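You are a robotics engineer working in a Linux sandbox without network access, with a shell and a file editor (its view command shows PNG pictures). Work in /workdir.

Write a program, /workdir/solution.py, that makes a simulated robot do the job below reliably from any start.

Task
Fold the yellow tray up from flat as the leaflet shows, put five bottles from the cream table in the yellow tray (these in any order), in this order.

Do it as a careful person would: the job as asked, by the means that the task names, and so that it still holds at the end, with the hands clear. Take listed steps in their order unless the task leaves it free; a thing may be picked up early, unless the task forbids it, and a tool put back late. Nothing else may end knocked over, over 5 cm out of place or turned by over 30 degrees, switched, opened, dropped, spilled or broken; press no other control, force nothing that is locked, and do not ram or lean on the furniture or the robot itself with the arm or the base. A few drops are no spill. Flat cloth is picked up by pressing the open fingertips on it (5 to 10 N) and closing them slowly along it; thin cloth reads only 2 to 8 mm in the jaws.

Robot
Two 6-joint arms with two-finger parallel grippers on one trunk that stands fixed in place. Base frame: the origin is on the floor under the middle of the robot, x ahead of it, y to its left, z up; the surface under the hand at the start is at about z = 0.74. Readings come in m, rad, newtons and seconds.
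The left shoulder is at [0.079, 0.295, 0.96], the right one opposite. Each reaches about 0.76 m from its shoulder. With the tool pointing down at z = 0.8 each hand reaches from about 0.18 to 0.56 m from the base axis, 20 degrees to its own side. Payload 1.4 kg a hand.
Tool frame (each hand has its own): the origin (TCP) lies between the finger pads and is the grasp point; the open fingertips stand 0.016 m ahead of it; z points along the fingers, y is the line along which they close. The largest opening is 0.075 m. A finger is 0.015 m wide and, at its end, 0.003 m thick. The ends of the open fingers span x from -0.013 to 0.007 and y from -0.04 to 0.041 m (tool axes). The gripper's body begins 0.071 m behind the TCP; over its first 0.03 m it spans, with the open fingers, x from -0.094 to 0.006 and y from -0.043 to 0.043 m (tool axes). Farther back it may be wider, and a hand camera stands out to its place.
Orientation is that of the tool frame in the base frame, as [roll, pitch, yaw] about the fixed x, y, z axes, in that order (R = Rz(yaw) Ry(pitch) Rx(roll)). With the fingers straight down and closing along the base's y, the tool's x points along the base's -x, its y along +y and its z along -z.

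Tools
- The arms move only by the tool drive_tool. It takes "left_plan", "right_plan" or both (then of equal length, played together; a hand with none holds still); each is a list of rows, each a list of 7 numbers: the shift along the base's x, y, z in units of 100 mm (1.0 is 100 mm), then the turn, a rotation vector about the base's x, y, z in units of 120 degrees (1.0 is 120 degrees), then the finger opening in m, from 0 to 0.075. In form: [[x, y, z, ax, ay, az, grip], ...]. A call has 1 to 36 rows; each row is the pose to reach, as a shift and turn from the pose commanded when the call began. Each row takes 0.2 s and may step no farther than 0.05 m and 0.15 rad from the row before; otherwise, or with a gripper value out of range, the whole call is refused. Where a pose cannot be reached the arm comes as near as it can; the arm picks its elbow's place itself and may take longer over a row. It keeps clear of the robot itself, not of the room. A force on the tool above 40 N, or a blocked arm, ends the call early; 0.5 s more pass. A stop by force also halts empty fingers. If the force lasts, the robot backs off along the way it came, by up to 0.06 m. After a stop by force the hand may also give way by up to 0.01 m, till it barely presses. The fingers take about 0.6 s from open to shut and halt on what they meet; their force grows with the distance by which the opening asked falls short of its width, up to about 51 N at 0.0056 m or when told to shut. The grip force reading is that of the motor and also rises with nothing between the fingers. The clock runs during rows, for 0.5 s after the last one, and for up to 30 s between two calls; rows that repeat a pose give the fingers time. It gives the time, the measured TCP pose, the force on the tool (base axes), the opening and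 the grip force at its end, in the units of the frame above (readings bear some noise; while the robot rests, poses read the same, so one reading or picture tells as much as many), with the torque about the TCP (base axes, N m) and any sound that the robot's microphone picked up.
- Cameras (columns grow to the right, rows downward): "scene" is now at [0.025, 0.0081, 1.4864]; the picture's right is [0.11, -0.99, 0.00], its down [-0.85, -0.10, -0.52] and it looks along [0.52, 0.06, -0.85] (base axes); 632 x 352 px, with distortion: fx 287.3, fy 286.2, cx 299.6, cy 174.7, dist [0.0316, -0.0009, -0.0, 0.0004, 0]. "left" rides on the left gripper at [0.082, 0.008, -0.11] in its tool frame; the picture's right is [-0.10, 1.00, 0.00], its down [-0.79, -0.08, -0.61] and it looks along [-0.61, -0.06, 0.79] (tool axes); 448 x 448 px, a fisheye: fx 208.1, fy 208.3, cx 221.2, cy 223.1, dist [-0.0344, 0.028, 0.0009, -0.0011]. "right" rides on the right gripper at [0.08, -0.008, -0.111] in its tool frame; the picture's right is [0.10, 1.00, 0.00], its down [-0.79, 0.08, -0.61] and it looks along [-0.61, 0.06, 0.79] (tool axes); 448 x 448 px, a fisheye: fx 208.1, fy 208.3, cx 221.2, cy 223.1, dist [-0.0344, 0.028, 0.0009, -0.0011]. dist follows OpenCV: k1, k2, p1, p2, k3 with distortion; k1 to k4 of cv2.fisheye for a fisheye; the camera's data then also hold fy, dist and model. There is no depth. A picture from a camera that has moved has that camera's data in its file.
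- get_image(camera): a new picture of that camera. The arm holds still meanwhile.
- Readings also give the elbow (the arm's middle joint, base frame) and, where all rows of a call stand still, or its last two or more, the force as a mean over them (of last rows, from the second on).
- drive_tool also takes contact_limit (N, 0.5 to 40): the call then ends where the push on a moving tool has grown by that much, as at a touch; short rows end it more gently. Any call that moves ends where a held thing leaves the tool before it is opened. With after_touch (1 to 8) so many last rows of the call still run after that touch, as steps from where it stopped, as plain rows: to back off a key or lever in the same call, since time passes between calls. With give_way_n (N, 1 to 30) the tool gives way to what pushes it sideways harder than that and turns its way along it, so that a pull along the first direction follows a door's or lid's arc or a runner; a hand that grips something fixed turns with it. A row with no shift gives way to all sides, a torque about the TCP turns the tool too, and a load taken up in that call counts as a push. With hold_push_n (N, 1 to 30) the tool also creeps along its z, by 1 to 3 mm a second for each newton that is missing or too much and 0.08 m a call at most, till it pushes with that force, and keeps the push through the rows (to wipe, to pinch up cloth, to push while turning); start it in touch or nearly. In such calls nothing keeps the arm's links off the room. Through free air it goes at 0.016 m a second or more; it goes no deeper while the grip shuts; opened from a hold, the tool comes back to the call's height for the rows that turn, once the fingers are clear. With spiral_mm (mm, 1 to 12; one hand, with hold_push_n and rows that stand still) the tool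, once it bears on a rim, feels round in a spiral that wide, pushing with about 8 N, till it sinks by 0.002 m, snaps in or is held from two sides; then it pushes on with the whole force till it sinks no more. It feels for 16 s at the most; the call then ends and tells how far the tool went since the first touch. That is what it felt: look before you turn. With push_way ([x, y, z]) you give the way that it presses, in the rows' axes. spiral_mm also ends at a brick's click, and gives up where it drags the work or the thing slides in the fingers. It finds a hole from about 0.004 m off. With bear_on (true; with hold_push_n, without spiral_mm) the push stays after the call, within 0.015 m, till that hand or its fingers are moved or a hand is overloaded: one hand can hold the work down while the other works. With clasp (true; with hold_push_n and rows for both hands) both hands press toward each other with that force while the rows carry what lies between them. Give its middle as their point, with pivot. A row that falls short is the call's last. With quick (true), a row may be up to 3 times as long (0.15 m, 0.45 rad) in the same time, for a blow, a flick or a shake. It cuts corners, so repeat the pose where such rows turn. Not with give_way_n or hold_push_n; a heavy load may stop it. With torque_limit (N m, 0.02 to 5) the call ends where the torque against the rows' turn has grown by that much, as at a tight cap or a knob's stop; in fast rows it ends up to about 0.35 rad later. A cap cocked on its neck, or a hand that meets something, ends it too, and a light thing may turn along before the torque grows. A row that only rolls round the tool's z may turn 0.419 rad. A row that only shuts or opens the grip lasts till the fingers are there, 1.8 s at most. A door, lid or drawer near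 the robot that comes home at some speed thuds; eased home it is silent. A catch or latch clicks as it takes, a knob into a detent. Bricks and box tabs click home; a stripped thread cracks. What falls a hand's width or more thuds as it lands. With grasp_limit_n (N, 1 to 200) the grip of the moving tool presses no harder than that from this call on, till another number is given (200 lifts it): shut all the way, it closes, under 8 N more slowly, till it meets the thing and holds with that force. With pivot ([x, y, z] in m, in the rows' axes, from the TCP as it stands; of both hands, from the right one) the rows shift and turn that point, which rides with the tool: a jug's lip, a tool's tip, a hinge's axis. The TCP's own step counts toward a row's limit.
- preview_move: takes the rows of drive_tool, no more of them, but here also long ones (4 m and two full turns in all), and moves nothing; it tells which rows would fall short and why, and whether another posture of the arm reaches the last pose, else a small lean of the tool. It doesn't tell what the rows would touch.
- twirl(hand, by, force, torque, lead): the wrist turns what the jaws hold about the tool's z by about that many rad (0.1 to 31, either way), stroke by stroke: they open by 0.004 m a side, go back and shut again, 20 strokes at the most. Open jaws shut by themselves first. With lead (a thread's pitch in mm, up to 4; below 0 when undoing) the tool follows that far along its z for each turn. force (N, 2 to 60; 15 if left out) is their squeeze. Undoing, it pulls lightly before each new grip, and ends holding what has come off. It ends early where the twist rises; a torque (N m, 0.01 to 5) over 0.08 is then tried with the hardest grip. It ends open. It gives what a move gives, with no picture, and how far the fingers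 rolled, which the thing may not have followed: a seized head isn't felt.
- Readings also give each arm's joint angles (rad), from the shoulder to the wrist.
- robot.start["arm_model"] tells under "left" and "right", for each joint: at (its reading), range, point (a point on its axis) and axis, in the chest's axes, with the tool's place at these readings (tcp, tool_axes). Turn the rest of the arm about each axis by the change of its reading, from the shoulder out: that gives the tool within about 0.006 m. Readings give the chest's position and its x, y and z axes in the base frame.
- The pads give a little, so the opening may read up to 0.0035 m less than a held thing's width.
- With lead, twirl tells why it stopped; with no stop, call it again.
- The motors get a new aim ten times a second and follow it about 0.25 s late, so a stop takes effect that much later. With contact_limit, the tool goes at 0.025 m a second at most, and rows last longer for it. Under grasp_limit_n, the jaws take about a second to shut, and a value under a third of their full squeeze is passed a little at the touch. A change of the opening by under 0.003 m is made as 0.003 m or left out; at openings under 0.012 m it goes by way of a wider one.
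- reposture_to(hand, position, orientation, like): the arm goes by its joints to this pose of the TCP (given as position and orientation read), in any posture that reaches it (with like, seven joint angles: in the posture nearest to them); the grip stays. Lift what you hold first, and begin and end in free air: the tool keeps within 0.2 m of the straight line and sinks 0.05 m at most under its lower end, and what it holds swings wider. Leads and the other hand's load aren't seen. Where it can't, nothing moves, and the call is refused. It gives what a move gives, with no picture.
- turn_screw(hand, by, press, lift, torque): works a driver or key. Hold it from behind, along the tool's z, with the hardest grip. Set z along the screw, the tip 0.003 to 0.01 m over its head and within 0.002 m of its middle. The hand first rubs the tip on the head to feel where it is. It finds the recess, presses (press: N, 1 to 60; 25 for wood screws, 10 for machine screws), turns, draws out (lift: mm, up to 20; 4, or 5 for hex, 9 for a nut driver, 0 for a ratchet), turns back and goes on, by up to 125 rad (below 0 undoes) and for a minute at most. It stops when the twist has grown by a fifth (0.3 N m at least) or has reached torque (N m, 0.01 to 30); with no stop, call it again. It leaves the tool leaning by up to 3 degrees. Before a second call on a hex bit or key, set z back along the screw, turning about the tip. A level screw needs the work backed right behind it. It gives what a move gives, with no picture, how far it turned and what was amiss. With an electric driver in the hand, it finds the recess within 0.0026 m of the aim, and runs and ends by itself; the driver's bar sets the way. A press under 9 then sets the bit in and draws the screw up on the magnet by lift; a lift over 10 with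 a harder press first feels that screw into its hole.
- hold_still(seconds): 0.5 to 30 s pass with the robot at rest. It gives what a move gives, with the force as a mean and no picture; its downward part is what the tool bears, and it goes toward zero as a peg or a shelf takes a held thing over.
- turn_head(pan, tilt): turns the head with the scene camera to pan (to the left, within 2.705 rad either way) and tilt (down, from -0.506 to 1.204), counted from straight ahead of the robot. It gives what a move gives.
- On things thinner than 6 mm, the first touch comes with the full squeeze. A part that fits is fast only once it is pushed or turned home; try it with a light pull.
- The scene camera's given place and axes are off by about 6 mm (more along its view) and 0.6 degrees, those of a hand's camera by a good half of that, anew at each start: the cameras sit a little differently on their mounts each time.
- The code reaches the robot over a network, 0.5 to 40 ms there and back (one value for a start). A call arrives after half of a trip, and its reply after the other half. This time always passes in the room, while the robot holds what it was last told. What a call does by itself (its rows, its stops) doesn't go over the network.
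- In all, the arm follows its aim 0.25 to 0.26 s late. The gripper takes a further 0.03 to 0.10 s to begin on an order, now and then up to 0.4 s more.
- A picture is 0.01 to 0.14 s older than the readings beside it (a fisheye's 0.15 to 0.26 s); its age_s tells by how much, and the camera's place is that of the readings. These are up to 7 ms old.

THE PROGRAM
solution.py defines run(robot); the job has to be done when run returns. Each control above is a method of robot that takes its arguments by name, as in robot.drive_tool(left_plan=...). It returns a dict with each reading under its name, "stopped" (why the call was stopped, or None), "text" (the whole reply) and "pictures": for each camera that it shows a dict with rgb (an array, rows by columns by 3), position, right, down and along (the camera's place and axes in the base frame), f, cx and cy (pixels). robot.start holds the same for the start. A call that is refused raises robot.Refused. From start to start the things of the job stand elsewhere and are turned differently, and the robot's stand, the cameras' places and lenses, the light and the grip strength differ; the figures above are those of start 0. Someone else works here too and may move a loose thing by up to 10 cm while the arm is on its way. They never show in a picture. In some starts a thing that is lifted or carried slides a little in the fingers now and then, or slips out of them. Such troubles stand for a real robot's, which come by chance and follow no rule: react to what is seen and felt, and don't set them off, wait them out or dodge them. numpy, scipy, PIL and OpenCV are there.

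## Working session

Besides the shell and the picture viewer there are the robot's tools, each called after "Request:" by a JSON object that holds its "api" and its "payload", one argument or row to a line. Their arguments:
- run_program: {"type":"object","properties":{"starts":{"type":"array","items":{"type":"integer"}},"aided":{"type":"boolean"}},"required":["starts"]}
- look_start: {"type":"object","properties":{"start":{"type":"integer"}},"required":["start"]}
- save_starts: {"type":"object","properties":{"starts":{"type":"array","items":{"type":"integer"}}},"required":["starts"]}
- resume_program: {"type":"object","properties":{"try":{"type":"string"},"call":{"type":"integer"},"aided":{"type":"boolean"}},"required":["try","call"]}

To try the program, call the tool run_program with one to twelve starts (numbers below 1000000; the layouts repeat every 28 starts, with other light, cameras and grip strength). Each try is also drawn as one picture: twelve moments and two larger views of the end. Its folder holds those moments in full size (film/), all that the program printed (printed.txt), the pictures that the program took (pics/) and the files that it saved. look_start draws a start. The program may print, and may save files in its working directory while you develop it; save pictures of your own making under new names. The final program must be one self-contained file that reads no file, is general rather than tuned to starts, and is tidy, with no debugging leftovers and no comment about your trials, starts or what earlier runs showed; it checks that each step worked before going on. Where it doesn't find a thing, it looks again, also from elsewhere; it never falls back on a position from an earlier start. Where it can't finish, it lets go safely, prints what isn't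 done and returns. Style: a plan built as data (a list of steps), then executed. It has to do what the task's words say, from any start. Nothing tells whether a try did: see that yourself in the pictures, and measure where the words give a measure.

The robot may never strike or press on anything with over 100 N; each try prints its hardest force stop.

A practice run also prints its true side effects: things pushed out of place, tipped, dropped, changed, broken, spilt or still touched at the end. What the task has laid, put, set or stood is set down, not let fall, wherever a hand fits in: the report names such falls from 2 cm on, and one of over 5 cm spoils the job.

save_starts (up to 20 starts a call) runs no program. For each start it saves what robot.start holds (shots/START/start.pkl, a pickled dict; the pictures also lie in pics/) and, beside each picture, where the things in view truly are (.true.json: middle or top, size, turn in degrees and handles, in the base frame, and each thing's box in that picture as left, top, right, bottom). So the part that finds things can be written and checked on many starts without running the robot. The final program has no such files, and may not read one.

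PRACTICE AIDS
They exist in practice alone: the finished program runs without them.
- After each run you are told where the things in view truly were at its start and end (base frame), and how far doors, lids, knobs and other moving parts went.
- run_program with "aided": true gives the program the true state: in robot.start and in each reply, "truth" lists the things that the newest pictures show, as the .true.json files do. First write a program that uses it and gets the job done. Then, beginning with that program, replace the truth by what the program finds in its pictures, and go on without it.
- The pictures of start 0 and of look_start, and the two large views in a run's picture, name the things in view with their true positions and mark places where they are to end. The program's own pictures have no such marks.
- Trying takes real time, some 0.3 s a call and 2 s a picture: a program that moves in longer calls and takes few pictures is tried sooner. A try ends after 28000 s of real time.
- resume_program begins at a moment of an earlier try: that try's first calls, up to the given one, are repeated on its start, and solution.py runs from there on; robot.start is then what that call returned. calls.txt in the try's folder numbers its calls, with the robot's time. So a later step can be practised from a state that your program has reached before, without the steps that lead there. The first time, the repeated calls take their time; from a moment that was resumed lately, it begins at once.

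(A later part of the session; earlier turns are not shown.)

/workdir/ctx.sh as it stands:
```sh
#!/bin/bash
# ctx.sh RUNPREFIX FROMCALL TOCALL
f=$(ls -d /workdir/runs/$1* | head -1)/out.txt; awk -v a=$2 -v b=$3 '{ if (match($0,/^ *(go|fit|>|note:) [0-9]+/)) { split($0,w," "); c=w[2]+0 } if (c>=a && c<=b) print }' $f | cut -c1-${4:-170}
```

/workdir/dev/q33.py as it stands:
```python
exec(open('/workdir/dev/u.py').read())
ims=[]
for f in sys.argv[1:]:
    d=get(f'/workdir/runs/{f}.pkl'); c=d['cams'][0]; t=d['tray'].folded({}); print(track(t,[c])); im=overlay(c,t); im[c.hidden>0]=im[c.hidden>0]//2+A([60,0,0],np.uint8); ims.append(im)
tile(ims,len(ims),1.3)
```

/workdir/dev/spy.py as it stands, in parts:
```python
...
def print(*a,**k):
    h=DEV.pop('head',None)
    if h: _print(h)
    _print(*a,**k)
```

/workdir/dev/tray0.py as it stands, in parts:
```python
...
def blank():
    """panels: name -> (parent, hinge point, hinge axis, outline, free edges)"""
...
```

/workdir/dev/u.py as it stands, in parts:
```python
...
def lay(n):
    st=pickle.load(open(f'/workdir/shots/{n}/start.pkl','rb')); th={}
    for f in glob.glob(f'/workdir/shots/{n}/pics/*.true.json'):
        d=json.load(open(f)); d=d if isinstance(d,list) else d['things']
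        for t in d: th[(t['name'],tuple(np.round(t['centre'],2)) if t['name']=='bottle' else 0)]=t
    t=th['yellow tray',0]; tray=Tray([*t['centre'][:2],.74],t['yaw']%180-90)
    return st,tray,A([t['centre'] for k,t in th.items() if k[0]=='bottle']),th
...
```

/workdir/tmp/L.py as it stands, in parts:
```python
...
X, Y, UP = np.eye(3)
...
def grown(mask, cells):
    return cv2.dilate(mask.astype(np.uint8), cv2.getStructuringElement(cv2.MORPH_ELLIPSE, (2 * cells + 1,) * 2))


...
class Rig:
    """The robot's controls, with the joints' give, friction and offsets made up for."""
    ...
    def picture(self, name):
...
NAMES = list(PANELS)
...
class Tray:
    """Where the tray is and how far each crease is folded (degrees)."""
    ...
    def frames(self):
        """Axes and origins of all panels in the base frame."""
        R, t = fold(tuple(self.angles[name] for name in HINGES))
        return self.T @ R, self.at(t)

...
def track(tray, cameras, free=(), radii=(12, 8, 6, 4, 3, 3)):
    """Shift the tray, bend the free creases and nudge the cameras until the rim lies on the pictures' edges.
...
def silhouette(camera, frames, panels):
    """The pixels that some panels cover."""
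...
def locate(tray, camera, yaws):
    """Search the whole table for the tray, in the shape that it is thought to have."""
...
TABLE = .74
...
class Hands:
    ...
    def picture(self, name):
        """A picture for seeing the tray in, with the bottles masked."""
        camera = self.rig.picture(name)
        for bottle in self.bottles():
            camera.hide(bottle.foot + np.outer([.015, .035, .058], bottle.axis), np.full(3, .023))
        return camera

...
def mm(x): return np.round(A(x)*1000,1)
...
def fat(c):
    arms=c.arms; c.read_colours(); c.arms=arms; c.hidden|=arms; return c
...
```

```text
truly, at the start (base frame, m): yellow tray middle [0.46, 0.138, 0.741], turned 93.0 degrees; bottle middle [0.476, 0.45, 0.778], turned 23.0 degrees; yellow tray inside top [0.456, 0.138, 0.743], turned 93.0 degrees; bottle middle [0.526, 0.378, 0.778], turned 120.0 degrees; bottle middle [0.434, -0.155, 0.778], turned -141.0 degrees; bottle middle [0.339, 0.394, 0.778], turned -90.0 degrees; bottle middle [0.563, -0.129, 0.778], turned -64.0 degrees; yellow tray right back ear middle [0.361, 0.273, 0.741], turned to 0.0 degrees (shut 90.0, open 0.0); yellow tray left back ear middle [0.376, -0.008, 0.741], turned to 0.0 degrees (shut 90.0, open 0.0); yellow tray right inner wall middle [0.45, 0.329, 0.741], turned to 0.0 degrees (shut 90.0, open 0.0); yellow tray right wall top middle [0.451, 0.302, 0.741], turned to 0.0 degrees (shut 90.0, open 0.0); yellow tray right outer wall middle [0.453, 0.275, 0.741], turned to 0.0 degrees (shut 90.0, open 0.0); yellow tray back wall middle [0.367, 0.133, 0.741], turned to 0.0 degrees (shut 90.0, open 0.0); yellow tray left outer wall middle [0.468, 0.0, 0.741], turned to 0.0 degrees (shut 90.0, open 0.0); yellow tray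 left wall top middle [0.469, -0.027, 0.741], turned to 0.0 degrees (shut 90.0, open 0.0); yellow tray left inner wall middle [0.471, -0.054, 0.741], turned to 0.0 degrees (shut 90.0, open 0.0)
truly, at the end (base frame, m): yellow tray middle [0.416, 0.109, 0.741], turned 70.0 degrees; bottle middle [0.464, 0.158, 0.781], turned 86.0 degrees; yellow tray inside top [0.412, 0.11, 0.743], turned 70.0 degrees; bottle middle [0.414, 0.173, 0.781], turned -121.0 degrees; bottle middle [0.369, 0.058, 0.781], turned -175.0 degrees; bottle middle [0.413, 0.107, 0.781], turned -31.0 degrees; bottle middle [0.422, 0.035, 0.781], turned -76.0 degrees; deer card middle [0.353, -0.352, 0.824], turned -90.0 degrees; yellow tray back wall middle [0.351, 0.132, 0.766], turned to 90.6 degrees (shut 90.0, open 0.0); yellow tray right wall top middle [0.453, 0.212, 0.789], turned to 92.1 degrees (shut 90.0, open 0.0); fish card middle [0.415, -0.43, 0.824], turned -90.0 degrees; yellow tray right inner wall middle [0.452, 0.209, 0.766], turned to 87.0 degrees (shut 90.0, open 0.0); yellow tray right outer wall middle [0.454, 0.215, 0.766], turned to 89.4 degrees (shut 90.0, open 0.0); yellow tray left wall top middle [0.378, 0.005, 0.789], turned to 90.9 degrees (shut 90.0, open 0.0); yellow tray left inner wall middle [0.379, 0.009, 0.766], turned to 88.3 degrees (shut 90.0, open 0.0); yellow tray front wall middle [0.481, 0.085, 0.766], turned to 89.4 degrees (shut 90.0, open 0.0)
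truly, parts that move: yellow tray right back ear turns from 90 (shut) to 0 (open) degrees: 0 at the start, 0 to 132.6 on the way, 89.6 at the end; yellow tray left back ear turns from 90 (shut) to 0 (open) degrees: 0 at the start, 0 to 128.8 on the way, 89.6 at the end; yellow tray right inner wall turns from 90 (shut) to 0 (open) degrees: 0 at the start, 0 to 111.7 on the way, 87 at the end; yellow tray right wall top turns from 90 (shut) to 0 (open) degrees: 0 at the start, 0 to 99.4 on the way, 92.1 at the end; yellow tray right outer wall turns from 90 (shut) to 0 (open) degrees: 0 at the start, 0 to 90.7 on the way, 89.4 at the end; yellow tray back wall turns from 90 (shut) to 0 (open) degrees: 0 at the start, 0 to 91.6 on the way, 90.6 at the end; yellow tray left outer wall turns from 90 (shut) to 0 (open) degrees: 0 at the start, 0 to 90.6 on the way, 89.4 at the end; yellow tray left wall top turns from 90 (shut) to 0 (open) degrees: 0 at the start, 0 to 99.9 on the way, 90.9 at the end

start 158: the program ran to its end; ended at 806 s after 330 calls; force stops 0; side effects: none; picture: runs/099_start158/film.png
truly, at the start (base frame, m): yellow tray middle [0.456, 0.147, 0.741], turned -76.0 degrees; bottle middle [0.524, -0.19, 0.778], turned -105.0 degrees; yellow tray inside top [0.46, 0.148, 0.743], turned -76.0 degrees; bottle middle [0.607, 0.39, 0.778], turned 71.0 degrees; bottle middle [0.404, -0.167, 0.778], turned 152.0 degrees; bottle middle [0.496, 0.417, 0.778], turned 17.0 degrees; bottle middle [0.4, 0.44, 0.778], turned -107.0 degrees; yellow tray left front ear middle [0.333, 0.26, 0.741], turned to 0.0 degrees (shut 90.0, open 0.0); yellow tray left inner wall middle [0.409, 0.333, 0.741], turned to 0.0 degrees (shut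 90.0, open 0.0); yellow tray left wall top middle [0.416, 0.306, 0.741], turned to 0.0 degrees (shut 90.0, open 0.0); yellow tray right front ear middle [0.402, -0.012, 0.741], turned to 0.0 degrees (shut 90.0, open 0.0); yellow tray left outer wall middle [0.422, 0.28, 0.741], turned to 0.0 degrees (shut 90.0, open 0.0); yellow tray front wall middle [0.366, 0.124, 0.741], turned to 0.0 degrees (shut 90.0, open 0.0); yellow tray right outer wall middle [0.49, 0.013, 0.741], turned to 0.0 degrees (shut 90.0, open 0.0); yellow tray left back ear middle [0.511, 0.305, 0.741], turned to 0.0 degrees (shut 90.0, open 0.0); yellow tray right wall top middle [0.497, -0.013, 0.741], turned to 0.0 degrees (shut 90.0, open 0.0)
truly, at the end (base frame, m): yellow tray middle [0.463, 0.089, 0.741], turned -120.0 degrees; bottle middle [0.401, 0.046, 0.781], turned 108.0 degrees; yellow tray inside top [0.466, 0.088, 0.743], turned -120.0 degrees; bottle middle [0.473, 0.159, 0.781], turned -152.0 degrees; bottle middle [0.466, 0.088, 0.781], turned -9.0 degrees; bottle middle [0.459, 0.013, 0.781], turned -123.0 degrees; bottle middle [0.518, 0.133, 0.781], turned 19.0 degrees; deer card middle [0.403, -0.352, 0.824], turned -90.0 degrees; yellow tray front wall middle [0.403, 0.124, 0.766], turned to 89.4 degrees (shut 90.0, open 0.0); fish card middle [0.465, -0.43, 0.824], turned -90.0 degrees; yellow tray left wall top middle [0.517, 0.185, 0.789], turned to 93.3 degrees (shut 90.0, open 0.0); yellow tray left inner wall middle [0.515, 0.182, 0.766], turned to 85.9 degrees (shut 90.0, open 0.0); yellow tray left outer wall middle [0.519, 0.188, 0.766], turned to 89.4 degrees (shut 90.0, open 0.0); yellow tray right wall top middle [0.408, -0.006, 0.79], turned to 90.0 degrees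 (shut 90.0, open 0.0); yellow tray right outer wall middle [0.407, -0.009, 0.766], turned to 89.4 degrees (shut 90.0, open 0.0); yellow tray right inner wall middle [0.41, -0.003, 0.766], turned to 89.2 degrees (shut 90.0, open 0.0)
truly, parts that move: yellow tray left front ear turns from 90 (shut) to 0 (open) degrees: 0 at the start, 0 to 131.2 on the way, 89.6 at the end; yellow tray left inner wall turns from 90 (shut) to 0 (open) degrees: 0 at the start, 0 to 111.1 on the way, 85.9 at the end; yellow tray left wall top turns from 90 (shut) to 0 (open) degrees: 0 at the start, -0.1 to 99.3 on the way, 93.3 at the end; yellow tray right front ear turns from 90 (shut) to 0 (open) degrees: 0 at the start, 0 to 131 on the way, 89.6 at the end; yellow tray left outer wall turns from 90 (shut) to 0 (open) degrees: 0 at the start, -0.2 to 90.7 on the way, 89.4 at the end; yellow tray front wall turns from 90 (shut) to 0 (open) degrees: 0 at the start, 0 to 92.1 on the way, 89.4 at the end; yellow tray right outer wall turns from 90 (shut) to 0 (open) degrees: 0 at the start, 0 to 90.6 on the way, 89.4 at the end; yellow tray left back ear turns from 90 (shut) to 0 (open) degrees: 0 at the start, -2.5 to 128.8 on the way, 89.6 at the end

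start 159: the program ran to its end; ended at 810 s after 331 calls; force stops 1, the hardest at 40 N; side effects: none; picture: runs/099_start159/film.png
truly, at the start (base frame, m): yellow tray middle [0.431, 0.049, 0.741], turned 98.0 degrees; bottle middle [0.46, 0.326, 0.778], turned -20.0 degrees; yellow tray inside top [0.427, 0.049, 0.743], turned 98.0 degrees; bottle middle [0.596, 0.3, 0.778], turned 58.0 degrees; bottle middle [0.374, -0.218, 0.778], turned 150.0 degrees; bottle middle [0.341, 0.332, 0.778], turned -94.0 degrees; bottle middle [0.429, -0.296, 0.778], turned -58.0 degrees; yellow tray right back ear middle [0.32, 0.176, 0.741], turned to 0.0 degrees (shut 90.0, open 0.0); yellow tray right inner wall middle [0.404, 0.239, 0.741], turned to 0.0 degrees (shut 90.0, open 0.0); yellow tray right wall top middle [0.408, 0.213, 0.741], turned to 0.0 degrees (shut 90.0, open 0.0); yellow tray right outer wall middle [0.412, 0.185, 0.741], turned to 0.0 degrees (shut 90.0, open 0.0); yellow tray back wall middle [0.338, 0.036, 0.741], turned to 0.0 degrees (shut 90.0, open 0.0); yellow tray left back ear middle [0.359, -0.102, 0.741], turned to 0.0 degrees (shut 90.0, open 0.0); yellow tray right front ear middle [0.502, 0.201, 0.741], turned to 0.0 degrees (shut 90.0, open 0.0); yellow tray left outer wall middle [0.449, -0.087, 0.741], turned to 0.0 degrees (shut 90.0, open 0.0); yellow tray left wall top middle [0.453, -0.114, 0.741], turned to 0.0 degrees (shut 90.0, open 0.0)
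truly, at the end (base frame, m): yellow tray middle [0.431, 0.012, 0.741], turned 109.0 degrees; bottle middle [0.384, 0.065, 0.781], turned -77.0 degrees; yellow tray inside top [0.428, 0.01, 0.743], turned 109.0 degrees; bottle middle [0.428, -0.059, 0.781], turned 160.0 degrees; bottle middle [0.43, 0.012, 0.781], turned -53.0 degrees; bottle middle [0.433, 0.08, 0.781], turned 0.0 degrees; bottle middle [0.476, -0.041, 0.781], turned 63.0 degrees; deer card middle [0.353, -0.452, 0.824], turned -90.0 degrees; yellow tray right wall top middle [0.396, 0.116, 0.79], turned to 89.3 degrees (shut 90.0, open 0.0); yellow tray right outer wall middle [0.395, 0.119, 0.766], turned to 89.4 degrees (shut 90.0, open 0.0); yellow tray right inner wall middle [0.397, 0.112, 0.766], turned to 89.9 degrees (shut 90.0, open 0.0); yellow tray left wall top middle [0.467, -0.093, 0.79], turned to 89.1 degrees (shut 90.0, open 0.0); yellow tray left outer wall middle [0.468, -0.096, 0.766], turned to 89.4 degrees (shut 90.0, open 0.0); fish card middle [0.415, -0.53, 0.824], turned -90.0 degrees; yellow tray left inner wall middle [0.466, -0.089, 0.766], turned to 90.0 degrees (shut 90.0, open 0.0); yellow tray back wall middle [0.366, -0.011, 0.766], turned to 90.6 degrees (shut 90.0, open 0.0)
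truly, parts that move: yellow tray right back ear turns from 90 (shut) to 0 (open) degrees: 0 at the start, 0 to 132.7 on the way, 89.6 at the end; yellow tray right inner wall turns from 90 (shut) to 0 (open) degrees: 0 at the start, 0 to 108 on the way, 89.9 at the end; yellow tray right wall top turns from 90 (shut) to 0 (open) degrees: 0 at the start, 0 to 99.7 on the way, 89.3 at the end; yellow tray right outer wall turns from 90 (shut) to 0 (open) degrees: 0 at the start, 0 to 90.7 on the way, 89.4 at the end; yellow tray back wall turns from 90 (shut) to 0 (open) degrees: 0 at the start, 0 to 91.9 on the way, 90.6 at the end; yellow tray left back ear turns from 90 (shut) to 0 (open) degrees: 0 at the start, 0 to 132.5 on the way, 89.6 at the end; yellow tray right front ear turns from 90 (shut) to 0 (open) degrees: 0 at the start, -2.4 to 132.4 on the way, 89.6 at the end; yellow tray left outer wall turns from 90 (shut) to 0 (open) degrees: 0 at the start, 0 to 90.6 on the way, 89.4 at the end

start 160: the program ran to its end; ended at 916 s after 354 calls; force stops 0; side effects: none; picture: runs/099_start160/film.png
truly, at the start (base frame, m): yellow tray middle [0.517, 0.173, 0.741], turned -84.0 degrees; bottle middle [0.402, -0.033, 0.778], turned -170.0 degrees; yellow tray inside top [0.521, 0.174, 0.743], turned -84.0 degrees; bottle middle [0.425, 0.432, 0.778], turned -124.0 degrees; bottle middle [0.728, 0.407, 0.778], turned 106.0 degrees; bottle middle [0.635, -0.069, 0.778], turned -105.0 degrees; bottle middle [0.489, 0.489, 0.778], turned 1.0 degrees; yellow tray right front ear middle [0.44, 0.024, 0.741], turned to 0.0 degrees (shut 90.0, open 0.0); yellow tray left front ear middle [0.412, 0.304, 0.741], turned to 0.0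 degrees (shut 90.0, open 0.0); yellow tray front wall middle [0.425, 0.164, 0.741], turned to 0.0 degrees (shut 90.0, open 0.0); yellow tray left outer wall middle [0.504, 0.31, 0.741], turned to 0.0 degrees (shut 90.0, open 0.0); yellow tray right outer wall middle [0.531, 0.036, 0.741], turned to 0.0 degrees (shut 90.0, open 0.0); yellow tray right wall top middle [0.534, 0.009, 0.741], turned to 0.0 degrees (shut 90.0, open 0.0); yellow tray left wall top middle [0.501, 0.337, 0.741], turned to 0.0 degrees (shut 90.0, open 0.0); yellow tray right inner wall middle [0.536, -0.018, 0.741], turned to 0.0 degrees (shut 90.0, open 0.0); yellow tray left inner wall middle [0.499, 0.364, 0.741], turned to 0.0 degrees (shut 90.0, open 0.0)
truly, at the end (base frame, m): yellow tray middle [0.446, 0.086, 0.741], turned -109.0 degrees; bottle middle [0.4, 0.032, 0.781], turned 121.0 degrees; yellow tray inside top [0.45, 0.084, 0.743], turned -109.0 degrees; bottle middle [0.444, 0.157, 0.781], turned -156.0 degrees; bottle middle [0.446, 0.091, 0.781], turned -55.0 degrees; bottle middle [0.449, 0.012, 0.781], turned -159.0 degrees; bottle middle [0.492, 0.139, 0.781], turned 98.0 degrees; deer card middle [0.403, -0.302, 0.824], turned -90.0 degrees; fish card middle [0.465, -0.38, 0.824], turned -90.0 degrees; yellow tray front wall middle [0.381, 0.108, 0.766], turned to 90.6 degrees (shut 90.0, open 0.0); yellow tray left wall top middle [0.482, 0.19, 0.789], turned to 92.9 degrees (shut 90.0, open 0.0); yellow tray left outer wall middle [0.483, 0.193, 0.766], turned to 89.4 degrees (shut 90.0, open 0.0); yellow tray left inner wall middle [0.481, 0.186, 0.766], turned to 86.3 degrees (shut 90.0, open 0.0); yellow tray right wall top middle [0.41, -0.019, 0.789], turned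 to 92.4 degrees (shut 90.0, open 0.0); yellow tray right outer wall middle [0.409, -0.022, 0.766], turned to 89.4 degrees (shut 90.0, open 0.0); yellow tray right inner wall middle [0.412, -0.015, 0.766], turned to 86.8 degrees (shut 90.0, open 0.0)
truly, parts that move: yellow tray right front ear turns from 90 (shut) to 0 (open) degrees: 0 at the start, 0 to 132.6 on the way, 89.6 at the end; yellow tray left front ear turns from 90 (shut) to 0 (open) degrees: 0 at the start, 0 to 136.2 on the way, 89.6 at the end; yellow tray front wall turns from 90 (shut) to 0 (open) degrees: 0 at the start, 0 to 91.8 on the way, 90.6 at the end; yellow tray left outer wall turns from 90 (shut) to 0 (open) degrees: 0 at the start, -0.2 to 90.7 on the way, 89.4 at the end; yellow tray right outer wall turns from 90 (shut) to 0 (open) degrees: 0 at the start, 0 to 90.6 on the way, 89.4 at the end; yellow tray right wall top turns from 90 (shut) to 0 (open) degrees: 0 at the start, -0.1 to 100.1 on the way, 92.4 at the end; yellow tray left wall top turns from 90 (shut) to 0 (open) degrees: 0 at the start, 0 to 99.5 on the way, 92.9 at the end; yellow tray right inner wall turns from 90 (shut) to 0 (open) degrees: 0 at the start, 0 to 109.2 on the way, 86.8 at the end

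start 161: the program ran to its end; ended at 849 s after 338 calls; force stops 0; side effects: none; picture: runs/099_start161/film.png
truly, at the start (base frame, m): yellow tray middle [0.527, 0.033, 0.741], turned -69.0 degrees; bottle middle [0.463, -0.251, 0.778], turned -151.0 degrees; yellow tray inside top [0.53, 0.035, 0.743], turned -69.0 degrees; bottle middle [0.437, 0.305, 0.778], turned -58.0 degrees; bottle middle [0.583, 0.314, 0.778], turned 95.0 degrees; bottle middle [0.562, -0.276, 0.778], turned -101.0 degrees; bottle middle [0.519, 0.314, 0.778], turned -19.0 degrees; yellow tray front wall middle [0.44, -0.001, 0.741], turned to 0.0 degrees (shut 90.0, open 0.0); yellow tray left front ear middle [0.39, 0.131, 0.741], turned to 0.0 degrees (shut 90.0, open 0.0); yellow tray left inner wall middle [0.457, 0.212, 0.741], turned to 0.0 degrees (shut 90.0, open 0.0); yellow tray right front ear middle [0.492, -0.131, 0.741], turned to 0.0 degrees (shut 90.0, open 0.0); yellow tray left wall top middle [0.466, 0.187, 0.741], turned to 0.0 degrees (shut 90.0, open 0.0); yellow tray left outer wall middle [0.476, 0.161, 0.741], turned to 0.0 degrees (shut 90.0, open 0.0); yellow tray right outer wall middle [0.577, -0.095, 0.741], turned to 0.0 degrees (shut 90.0, open 0.0); yellow tray left back ear middle [0.561, 0.197, 0.741], turned to 0.0 degrees (shut 90.0, open 0.0); yellow tray right wall top middle [0.587, -0.12, 0.741], turned to 0.0 degrees (shut 90.0, open 0.0)
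truly, at the end (base frame, m): yellow tray middle [0.46, -0.018, 0.741], turned -106.0 degrees; bottle middle [0.455, 0.052, 0.781], turned -69.0 degrees; yellow tray inside top [0.464, -0.019, 0.743], turned -106.0 degrees; bottle middle [0.418, -0.075, 0.781], turned -154.0 degrees; bottle middle [0.462, -0.019, 0.781], turned -11.0 degrees; bottle middle [0.465, -0.087, 0.781], turned -134.0 degrees; bottle middle [0.503, 0.037, 0.781], turned 63.0 degrees; deer card middle [0.403, -0.452, 0.824], turned -90.0 degrees; yellow tray right wall top middle [0.431, -0.124, 0.79], turned to 89.5 degrees (shut 90.0, open 0.0); yellow tray right outer wall middle [0.43, -0.127, 0.766], turned to 89.4 degrees (shut 90.0, open 0.0); yellow tray right inner wall middle [0.432, -0.12, 0.766], turned to 89.6 degrees (shut 90.0, open 0.0); yellow tray left wall top middle [0.49, 0.088, 0.789], turned to 91.6 degrees (shut 90.0, open 0.0); yellow tray left outer wall middle [0.491, 0.092, 0.766], turned to 89.4 degrees (shut 90.0, open 0.0); yellow tray left inner wall middle [0.489, 0.085, 0.766], turned to 87.5 degrees (shut 90.0, open 0.0); fish card middle [0.465, -0.53, 0.824], turned -90.0 degrees; yellow tray front wall middle [0.394, 0.001, 0.766], turned to 90.6 degrees (shut 90.0, open 0.0)
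truly, parts that move: yellow tray front wall turns from 90 (shut) to 0 (open) degrees: 0 at the start, 0 to 92.1 on the way, 90.6 at the end; yellow tray left front ear turns from 90 (shut) to 0 (open) degrees: 0 at the start, 0 to 135.1 on the way, 89.6 at the end; yellow tray left inner wall turns from 90 (shut) to 0 (open) degrees: 0 at the start, 0 to 107.1 on the way, 87.5 at the end; yellow tray right front ear turns from 90 (shut) to 0 (open) degrees: 0 at the start, 0 to 129.6 on the way, 89.6 at the end; yellow tray left wall top turns from 90 (shut) to 0 (open) degrees: 0 at the start, 0 to 99.4 on the way, 91.6 at the end; yellow tray left outer wall turns from 90 (shut) to 0 (open) degrees: 0 at the start, -0.1 to 90.6 on the way, 89.4 at the end; yellow tray right outer wall turns from 90 (shut) to 0 (open) degrees: 0 at the start, 0 to 90.6 on the way, 89.4 at the end; yellow tray left back ear turns from 90 (shut) to 0 (open) degrees: 0 at the start, -2.3 to 131.1 on the way, 89.6 at the end

start 162: the program ran to its end; ended at 868 s after 357 calls; force stops 0; side effects: none; picture: runs/099_start162/film.png
truly, at the start (base frame, m): yellow tray middle [0.509, 0.078, 0.741], turned -82.0 degrees; bottle middle [0.464, 0.362, 0.778], turned 93.0 degrees; yellow tray inside top [0.513, 0.078, 0.743], turned -82.0 degrees; bottle middle [0.58, -0.164, 0.778], turned -50.0 degrees; bottle middle [0.397, 0.402, 0.778], turned -74.0 degrees; bottle middle [0.449, -0.181, 0.778], turned -163.0 degrees; bottle middle [0.565, 0.295, 0.778], turned -25.0 degrees; deer card middle [0.353, -0.402, 0.824], turned -90.0 degrees; fish card middle [0.415, -0.48, 0.824], turned -90.0 degrees; car card middle [0.471, -0.558, 0.824], turned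 -90.0 degrees; yellow tray left front ear middle [0.398, 0.204, 0.741], turned to 0.0 degrees (shut 90.0, open 0.0); yellow tray left inner wall middle [0.482, 0.268, 0.741], turned to 0.0 degrees (shut 90.0, open 0.0); yellow tray left wall top middle [0.486, 0.241, 0.741], turned to 0.0 degrees (shut 90.0, open 0.0); yellow tray left outer wall middle [0.49, 0.214, 0.741], turned to 0.0 degrees (shut 90.0, open 0.0); yellow tray front wall middle [0.416, 0.065, 0.741], turned to 0.0 degrees (shut 90.0, open 0.0); yellow tray left back ear middle [0.58, 0.23, 0.741], turned to 0.0 degrees (shut 90.0, open 0.0)
truly, at the end (base frame, m): yellow tray middle [0.409, 0.021, 0.741], turned -106.0 degrees; bottle middle [0.451, 0.075, 0.781], turned -92.0 degrees; yellow tray inside top [0.413, 0.02, 0.743], turned -106.0 degrees; bottle middle [0.402, 0.091, 0.781], turned -89.0 degrees; bottle middle [0.367, -0.035, 0.781], turned 161.0 degrees; bottle middle [0.41, 0.019, 0.781], turned 78.0 degrees; bottle middle [0.415, -0.051, 0.781], turned -95.0 degrees; deer card middle [0.353, -0.402, 0.824], turned -90.0 degrees; yellow tray right wall top middle [0.379, -0.085, 0.79], turned to 89.6 degrees (shut 90.0, open 0.0); yellow tray left wall top middle [0.44, 0.128, 0.789], turned to 91.6 degrees (shut 90.0, open 0.0); yellow tray right outer wall middle [0.378, -0.088, 0.766], turned to 89.4 degrees (shut 90.0, open 0.0); fish card middle [0.415, -0.48, 0.824], turned -90.0 degrees; yellow tray right inner wall middle [0.38, -0.081, 0.766], turned to 89.5 degrees (shut 90.0, open 0.0); yellow tray left outer wall middle [0.44, 0.131, 0.766], turned to 89.4 degrees (shut 90.0, open 0.0); yellow tray left inner wall middle [0.439, 0.124, 0.766], turned to 87.5 degrees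 (shut 90.0, open 0.0); yellow tray front wall middle [0.343, 0.04, 0.766], turned to 90.6 degrees (shut 90.0, open 0.0)
truly, parts that move: yellow tray left front ear turns from 90 (shut) to 0 (open) degrees: 0 at the start, 0 to 132.9 on the way, 89.6 at the end; yellow tray left inner wall turns from 90 (shut) to 0 (open) degrees: 0 at the start, 0 to 111.9 on the way, 87.5 at the end; yellow tray left wall top turns from 90 (shut) to 0 (open) degrees: 0 at the start, 0 to 99.5 on the way, 91.6 at the end; yellow tray left outer wall turns from 90 (shut) to 0 (open) degrees: 0 at the start, 0 to 90.7 on the way, 89.4 at the end; yellow tray front wall turns from 90 (shut) to 0 (open) degrees: 0 at the start, 0 to 92.1 on the way, 90.6 at the end; yellow tray left back ear turns from 90 (shut) to 0 (open) degrees: 0 at the start, -2.6 to 133.7 on the way, 89.6 at the end; yellow tray right front ear turns from 90 (shut) to 0 (open) degrees: 0 at the start, 0 to 132.5 on the way, 89.6 at the end; yellow tray back wall turns from 90 (shut) to 0 (open) degrees: 0 at the start, 0 to 139.5 on the way, 89.4 at the end
```

```bash
cd /workdir; cp -r src src_099; for d in runs/099_*; do echo "== $d"; grep -E "TROUBLE|ALL DONE|GAVE|Error|note:|FAIL|^cpu" $d/out.txt | grep -v "click, click" | sed 's/ | .*//' | cut -c1-200; done; python3 - <<'E'
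import cv2,numpy as np,glob
ims=[]
for d in sorted(glob.glob('/workdir/runs/099_*')):
    f=sorted(glob.glob(d+'/pics/*_scene.png'))[-1]; im=cv2.imread(f)[60:330,150:470].copy(); cv2.putText(im,d[-3:],(5,20),0,.7,(0,0,255),2); ims.append(cv2.resize(im,None,fx=1.4,fy=1.4,interpolation=cv2.INTER_CUBIC))
cv2.imwrite('/workdir/tmp/m.png',np.vstack([np.hstack(ims[i:i+4]) for i in (0,4,8)]))
E
```

```text
== runs/099_start140
ALL DONE t 842.2 mishaps 0
cpu 103 s
== runs/099_start141
ALL DONE t 860.8 mishaps 0
cpu 99 s
== runs/099_start142
   note: 248 ['stopped in row 2 (left hand): the held thing left the tool; the commanded pose is now the measured one']
ALL DONE t 897.4 mishaps 0
cpu 104 s
== runs/099_start143
   note: 243 ['stopped in row 2 (left hand): the held thing left the tool; the commanded pose is now the measured one']
   note: 299 ['right hand out of reach, approached as far as the arm can: row 19 (row 19: the arm would meet the other arm; short by 0.003 m and 0.087 rad)']
!! TROUBLE 12 call 299 the right arm was stopped: out of reach
ALL DONE t 942.6 mishaps 1
cpu 109 s
== runs/099_start144
  fit 313 FAIL [[112, 37]] moved [0. 0.] 0.0 
!! TROUBLE 16 call 315 the left camera does not show the tray as expected
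ALL DONE t 914.2 mishaps 1
cpu 113 s
== runs/099_start146
ALL DONE t 867.3 mishaps 0
cpu 118 s
== runs/099_start153
ALL DONE t 833.6 mishaps 0
cpu 96 s
== runs/099_start158
ALL DONE t 805.8 mishaps 0
cpu 91 s
== runs/099_start159
ALL DONE t 809.6 mishaps 0
cpu 105 s
== runs/099_start160
ALL DONE t 915.4 mishaps 0
cpu 110 s
== runs/099_start161
ALL DONE t 848.6 mishaps 0
cpu 102 s
== runs/099_start162
   note: 154 ['stopped in row 5 (right hand): the held thing left the tool; the commanded pose is now the measured one']
!! TROUBLE 6 call 154 the right arm was stopped: stopped in row 5 (right hand): the held thing left the tool; the commanded pose is now the measured one
ALL DONE t 868.2 mishaps 1
cpu 107 s
```

View /workdir/tmp/m.png

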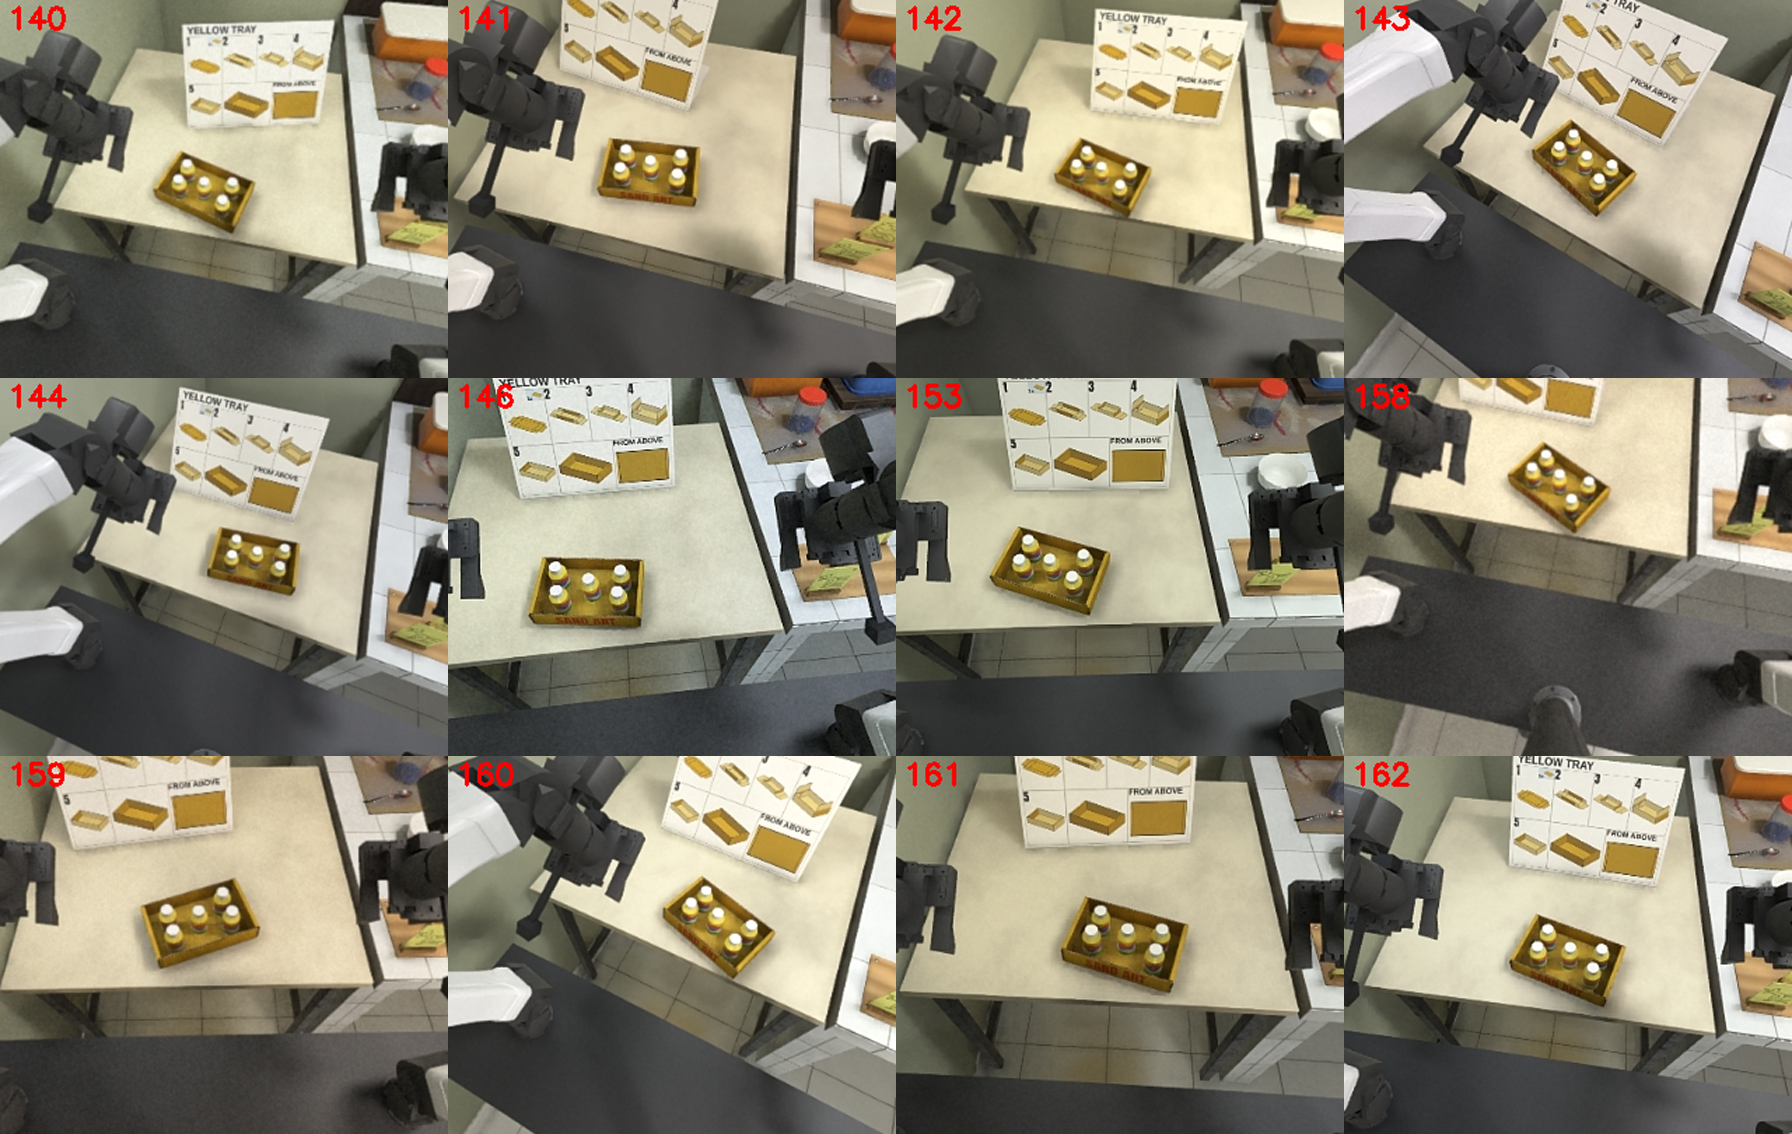

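View /workdir/runs/099_start158/film.png

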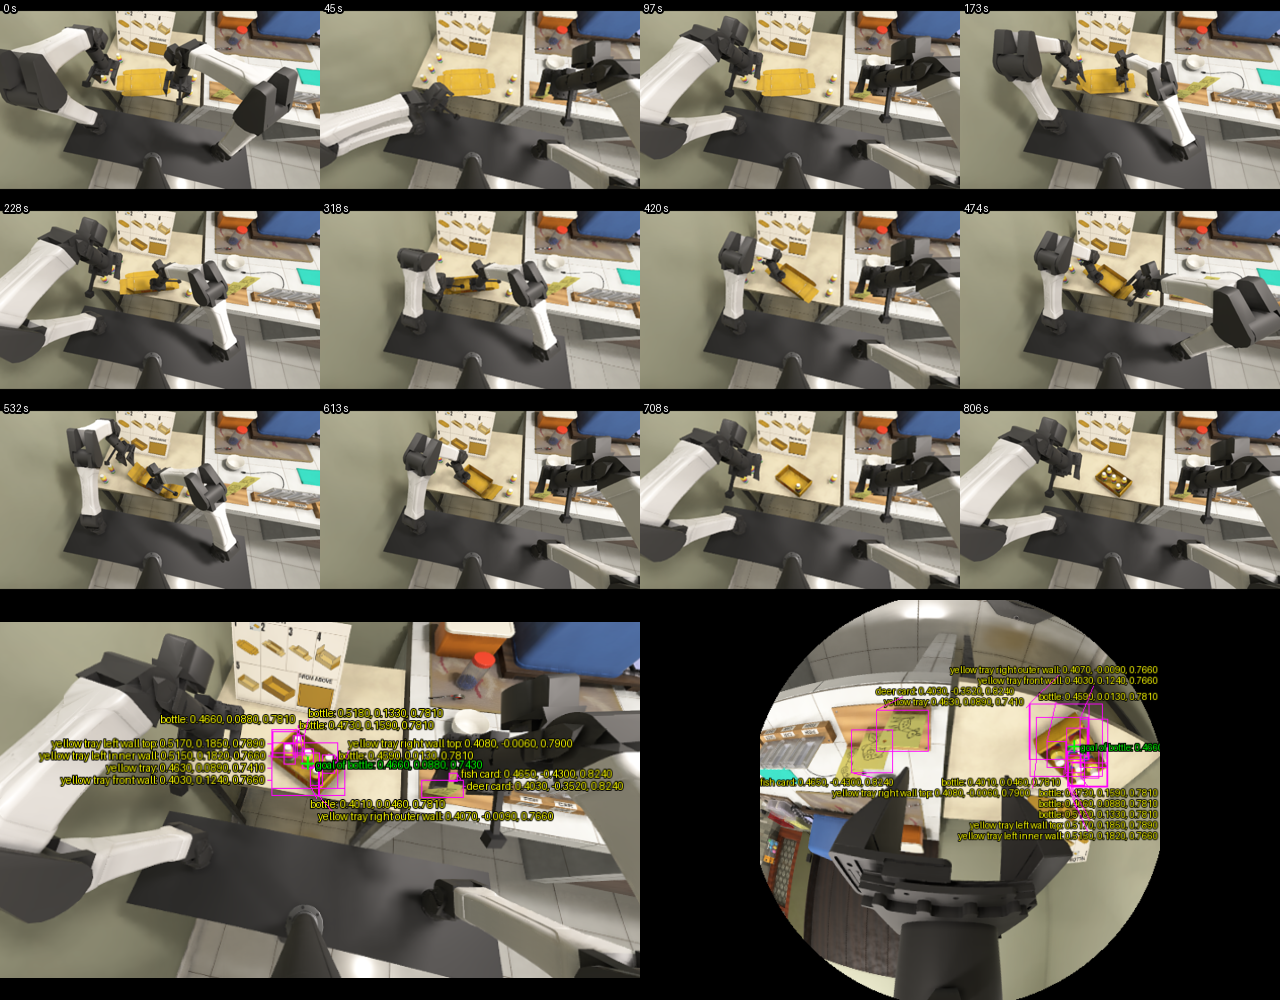

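```bash
cd /workdir; ./ctx.sh 099_start144 303 335 170; echo ------; ./ctx.sh 099_start162 145 172 170; echo -----; ./ctx.sh 099_start143 290 312 170; python3 dev/q33.py 099_start144/x_313
```

```text
   go 303 lag [-0.7  0.1 -1.1] f [ 0.  -0.   0.7] w 0.0374 
   go 304 lag [-3.6 -1.2 -1.4] f [0.6 0.6 2.4] w 0.0374 
  fit 305 OK [[121, 97]] moved [-0.1  2.5] -0.9  | 
   go 306 lag [-1.9 -2.3 -0.2] f [ 0.4  0.6 -1.9] w 0.0374 
   go 307 lag [-0.9 -1.2 -2.1] f [ 0.2  0.2 -1.2] w 0.0519 
CHECKPOINT 15 call 307
## 16 put bottle 3 in the tray t=786.9
 > 307 left carry {'hold': [-3.504, 15.0, 0.0, 0.068], 'goal': ([0.0, 0.0, 0.003], 'S', 0.1), 'heading': -20} m5 [0.445 0.443] 
   go 310 lag [ 0.   1.  -0.6] f [-0.  -0.1  0. ] w 0.0686 
   go 311 lag [-0.1  0.9 -2.7] f [-0.4 -0.2  1.4] w 0.0374 
   go 312 lag [-0.9  0.9 -1.7] f [ 0.  -0.1  1.4] w 0.0374 
  fit 313 FAIL [[112, 37]] moved [0. 0.] 0.0  | 
   go 315 lag [-1.1 -1.  -2.1] f [0.  0.2 0.4] w 0.0523 
!! TROUBLE 16 call 315 the left camera does not show the tray as expected | w+=90 e++=90 e+-=90 w-=90 e-+=90 e--=90 o+=90 t+=90 i+=90 o-=90 t-=90 i-=90 | 
  fit 319 OK [[114, 97], [117, 103], [115, 105]] moved [ 4.6 -1.3] 0.2  | 
  bottles [[0.53, 0.41], [0.44, 0.44], [0.65, -0.15], [0.4, 0.09], [0.41, -0.03]]
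  loaded [[-26.0, 61.0], [-28.0, -65.0]]
## 16 put bottle 3 in the tray t=819.7
 > 319 left carry {'hold': [8.283, 15.0, 0.0, 0.068], 'goal': ([0.0, 0.0, 0.003], 'S', 0.1), 'heading': -20} m8 [0.442 0.442] 
   go 322 lag [-0.2  1.1 -0.3] f [ 0.1 -0.1 -0.1] w 0.069 
   go 323 lag [ 0.   1.1 -1.4] f [-0.4 -0.2  1.2] w 0.0374 
   go 324 lag [-1.   0.1 -1.1] f [-0.2  0.2  2.5] w 0.0374 
  fit 325 OK [[91, 59]] moved [-3.2  0.1] -0.4  | 
   go 326 lag [-2.1  0.1 -1.7] f [ 0.2  0.1 -1.7] w 0.0374 
   go 327 lag [-1.4  1.2 -3.7] f [-0.2  0.   1.4] w 0.0523 
CHECKPOINT 16 call 327
## 17 put bottle 4 in the tray t=844.4
 > 327 left carry {'hold': [85.794, 0.0, 0.0, 0.068], 'goal': ([0.027, 0.064, 0.003], 'S', 0.075), 'heading': 0.0} m7 [0.535 0.413] 
   go 330 lag [ 0.8 -0.   0.3] f [-0.3  0.1  0.6] w 0.0683 
   go 331 lag [ 0.2 -0.2 -2. ] f [-0.3  0.2  1.1] w 0.0374 
   go 332 lag [-3.6 -2.6 -0.3] f [0.6 0.7 2.1] w 0.0374 
  fit 333 OK [[88, 61]] moved [-0.8  1.9] 0.2  | 
   go 334 lag [-3.4 -3.8 -0.4] f [ 0.6  0.7 -1.5] w 0.0374 
   go 335 lag [-3.1 -1.9 -3.2] f [0.5 0.4 0.4] w 0.0523 
CHECKPOINT 17 call 335
## 18 put bottle 5 in the tray t=866.5
 > 335 right carry {'hold': [2.634, 42.0, 0.0, 0.068], 'goal': ([0.007, -0.203, 0.0], 'S', 0.025), 'heading': 0.0} m8 [ 0.647 -0.148] 
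------
  fit 149 OK [[165, 159], [183, 160], [117, 107]] moved [ 6.7 -1.6] 1.1  | 
  bottles [[0.46, 0.35], [0.43, -0.19], [0.57, -0.18], [0.4, 0.39], [0.6, 0.34]]
  place (0.39 0.06 8) -> (0.40 0.06 -18) margin 7
 > 149 right carry {'hold': [2.12, 15.0, 0.0, 0.068], 'goal': ([0.032, -0.285, 0.0], 'S', 0.025), 'heading': 0.0} m8 [ 0.432 -0.194] 
   go 152 lag [-0.1  1.5  0.2] f [ 0.1 -0.2 -0.2] w 0.0676 
   go 153 lag [-0.1  1.5 -2.5] f [-0.6 -0.3  2.1] w 0.0375 
   note: 154 ['stopped in row 5 (right hand): the held thing left the tool; the commanded pose is now the measured one']
!! TROUBLE 6 call 154 the right arm was stopped: stopped in row 5 (right hand): the held thing left the tool; the commanded pose is now the measured one | w+=81 e++=92 w-
  fit 160 OK [[165, 158], [183, 160], [119, 108]] moved [ 0.7 -0.1] 0.1  | 
  bottles [[0.46, 0.35], [0.44, -0.21], [0.57, -0.18], [0.4, 0.39], [0.6, 0.34]]
## 6 turn in the far right ear t=451.4
  place (0.39 0.06 8) -> (0.40 0.06 -18) margin 7
 > 160 left clamp {'u': 0.068, 'lean': -20, 'roll': -90} m7
  fit 163 OK [[150, 110]] moved [-2.1  0.2] -1.0  | 
   go 164 lag [-2.8  2.2  0.5] f [ 0.6 -0.4 -9.6] w 0.0676 
   go 165 lag [-11.2   4.3  -0.6] f [ 1.2 -0.3 -9.1] w 0.0021 
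  fit 169 OK [[108, 105], [105, 94]] moved [ 7.3 -2.7] -0.1  | 
  fit 172 OK [[107, 105], [99, 87]] moved [ 3.8 -1.4] -0.2  | 
 > 172 right fold_ear {'lean': 25, 'roll': 90} m8
-----
   go 290 lag [ 0.5 -2.6  3.2] f [-0.4  0.6 -5.2] w 0.0234 
   go 291 lag [ 2.8 -1.8  7.7] f [-0.2  1.1 -3.9] w 0.0322 
   go 292 lag [3.6 1.2 8.5] f [-0.2  0.3 -1.7] w 0.0084 
   go 293 lag [ 2.4 -3.4 -6. ] f [-0.4  0.1  1.3] w 0.0124 
   go 294 lag [ 2.9 -3.1 -5.6] f [-0.5  0.1  1.3] w 0.0084 
   go 295 lag [ 2.5  0.2 -6. ] f [-0.7 -0.9  4. ] w 0.0124 
   go 296 lag [ 0.2 -2.9 -2.4] f [-0.2  0.1  1.2] w 0.0304 
  fit 298 OK [[97, 88], [42, 37]] moved [ 1.4 -1.3] 0.2 o-=90 | 
 > 298 right press_ridge {'tilt': 10, 'roll': 90} m8
   note: 299 ['right hand out of reach, approached as far as the arm can: row 19 (row 19: the arm would meet the other arm; short by 0.003 m and 0.087 rad)']
!! TROUBLE 12 call 299 the right arm was stopped: out of reach | w+=88 e++=90 e+-=88 w-=89 e-+=90 e--=92 o+=90 t+=90 i+=90 o-=90 t-=72 i-=107 | 
  fit 306 OK [[120, 106], [111, 101], [111, 104]] moved [3.9 1.6] -0.4 o-=90 t-=72 i-=107 | 
  bottles [[0.43, -0.1], [0.45, 0.48], [0.53, 0.49], [0.36, 0.48], [0.47, -0.18]]
## 12 roll the right end in and latch it t=751.4
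  place (0.42 0.16 -17) -> (0.42 0.16 -17) margin 8
 > 306 left clamp {'u': 0.068, 'lean': -20, 'roll': -90} m8
  fit 308 OK [[97, 71]] moved [-2.1 -0.5] -0.4  | 
   go 309 lag [-3.8 -2.2 -0.8] f [ 0.2  0.3 -7.5] w 0.0678 
   go 310 lag [-13.5  -1.   -1.3] f [ 0.9  0.1 -7.2] w 0.0022 
 > 311 right latch {'tilt': 10} m8
[[112  37]]
```

View /workdir/tmp/m.png

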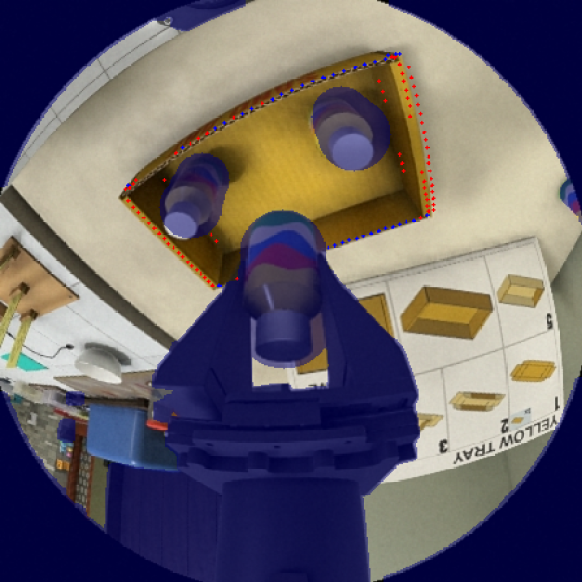

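```bash
cd /workdir; ls shots | sort -n | tr '\n' ' '; cat > dev/q54.py <<'E'
exec(open('/workdir/dev/u.py').read())
class F(Fake):
    def get_image(s,camera): return {**s.start,'text':''}
for n in sorted(int(x) for x in os.listdir('shots')):
    st,tr,b,th=lay(n); rig=Rig(F(st)); cam=rig.picture('scene'); blank=Tray(UP*TABLE,0)
    sc=locate(blank,cam,range(-88,90,4)); r=track(blank,[cam])
    # the same picture without the blank
    cam2=rig.picture('scene'); m=grown(silhouette(cam2,tr.frames(),np.ones(len(NAMES),bool)),8)>0; cam2.rgb=cam2.rgb.copy(); cam2.rgb[m]=(200,195,170); cam2=fat(cam2)
    b2=Tray(UP*TABLE,0); s2=locate(b2,cam2,range(-88,90,4)); r2=track(b2,[cam2])
    print(n,round(sc,2),r.tolist(),mm(blank.centre-tr.centre)[:2],round(blank.yaw-tr.yaw,1),'| none:',round(s2,2),r2.tolist(),flush=True)
E
python3 dev/q54.py; for d in runs/09[4589]_*; do grep -m1 "  bottles" $d/out.txt | grep -o "\[[-0-9., ]*\]" | wc -l; done | sort | uniq -c
```

```text
0 1 2 3 4 5 6 7 8 9 10 11 12 13 14 15 16 17 18 19 20 21 22 23 24 25 26 27 0 0.63 [[107, 106]] [12.1  5.1] 0.3 | none: 0.09 [[76, 10]]
1 0.94 [[180, 178]] [-3.1  8.2] 0.4 | none: -0.1 [[180, 13]]
2 0.59 [[106, 102]] [-0.4  1.2] -0.5 | none: 0.06 [[40, 0]]
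3 0.59 [[107, 105]] [-5.2  8.8] 0.0 | none: 0.06 [[26, 3]]
4 0.61 [[112, 104]] [8.4 1.7] -0.8 | none: 0.08 [[89, 2]]
5 0.58 [[112, 106]] [ 7.7 -5.2] -0.6 | none: 0.11 [[58, 13]]
6 0.63 [[96, 92]] [3.4 8.2] -0.3 | none: 0.08 [[47, 0]]
7 0.66 [[129, 124]] [-3.9 -1.8] 0.5 | none: 0.07 [[14, 11]]
8 0.73 [[133, 129]] [4.1 4.8] 0.1 | none: 0.11 [[79, 24]]
9 0.61 [[114, 112]] [ 7.4 -0.1] -0.1 | none: 0.06 [[29, 14]]
10 0.72 [[125, 120]] [-0.  -0.3] 0.3 | none: 0.09 [[50, 0]]
11 0.47 [[98, 90]] [-3.2 -2.1] 0.7 | none: 0.08 [[77, 6]]
12 0.54 [[106, 103]] [ -1.5 -17.6] -0.9 | none: 0.09 [[75, 10]]
13 0.6 [[106, 100]] [2.3 8.2] 0.8 | none: 0.08 [[40, 0]]
14 0.46 [[89, 83]] [2.6 2.7] 0.1 | none: 0.12 [[68, 16]]
15 0.58 [[111, 109]] [5.5 5.5] -0.3 | none: 0.05 [[25, 0]]
16 0.63 [[113, 108]] [9.8 5.8] -0.1 | none: 0.08 [[43, 0]]
17 0.85 [[159, 156]] [ 4.3 -2.1] 0.0 | none: 0.05 [[66, 4]]
18 0.56 [[99, 95]] [4.3 0.1] 0.6 | none: 0.1 [[79, 8]]
19 0.67 [[117, 115]] [7.5 2.3] -0.1 | none: 0.09 [[45, 14]]
20 0.52 [[83, 82]] [ 3.9 -3.6] -0.4 | none: 0.07 [[34, 0]]
21 0.51 [[84, 83]] [-7.  -2.2] -0.2 | none: 0.05 [[42, 18]]
22 0.52 [[107, 102]] [1.  3.4] 0.4 | none: 0.05 [[15, 10]]
23 0.61 [[92, 85]] [11.  -7.1] -0.3 | none: 0.09 [[49, 13]]
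24 0.52 [[85, 82]] [ 3.7 -4.1] -0.5 | none: 0.08 [[19, 6]]
25 0.91 [[180, 174]] [-0.8  3.5] -0.4 | none: -0.07 [[91, 0]]
26 0.42 [[63, 61]] [0.  1.3] -0.1 | none: 0.11 [[53, 16]]
27 0.64 [[128, 123]] [ 9.1 11.9] -0.2 | none: 0.08 [[87, 17]]
     48 5
```

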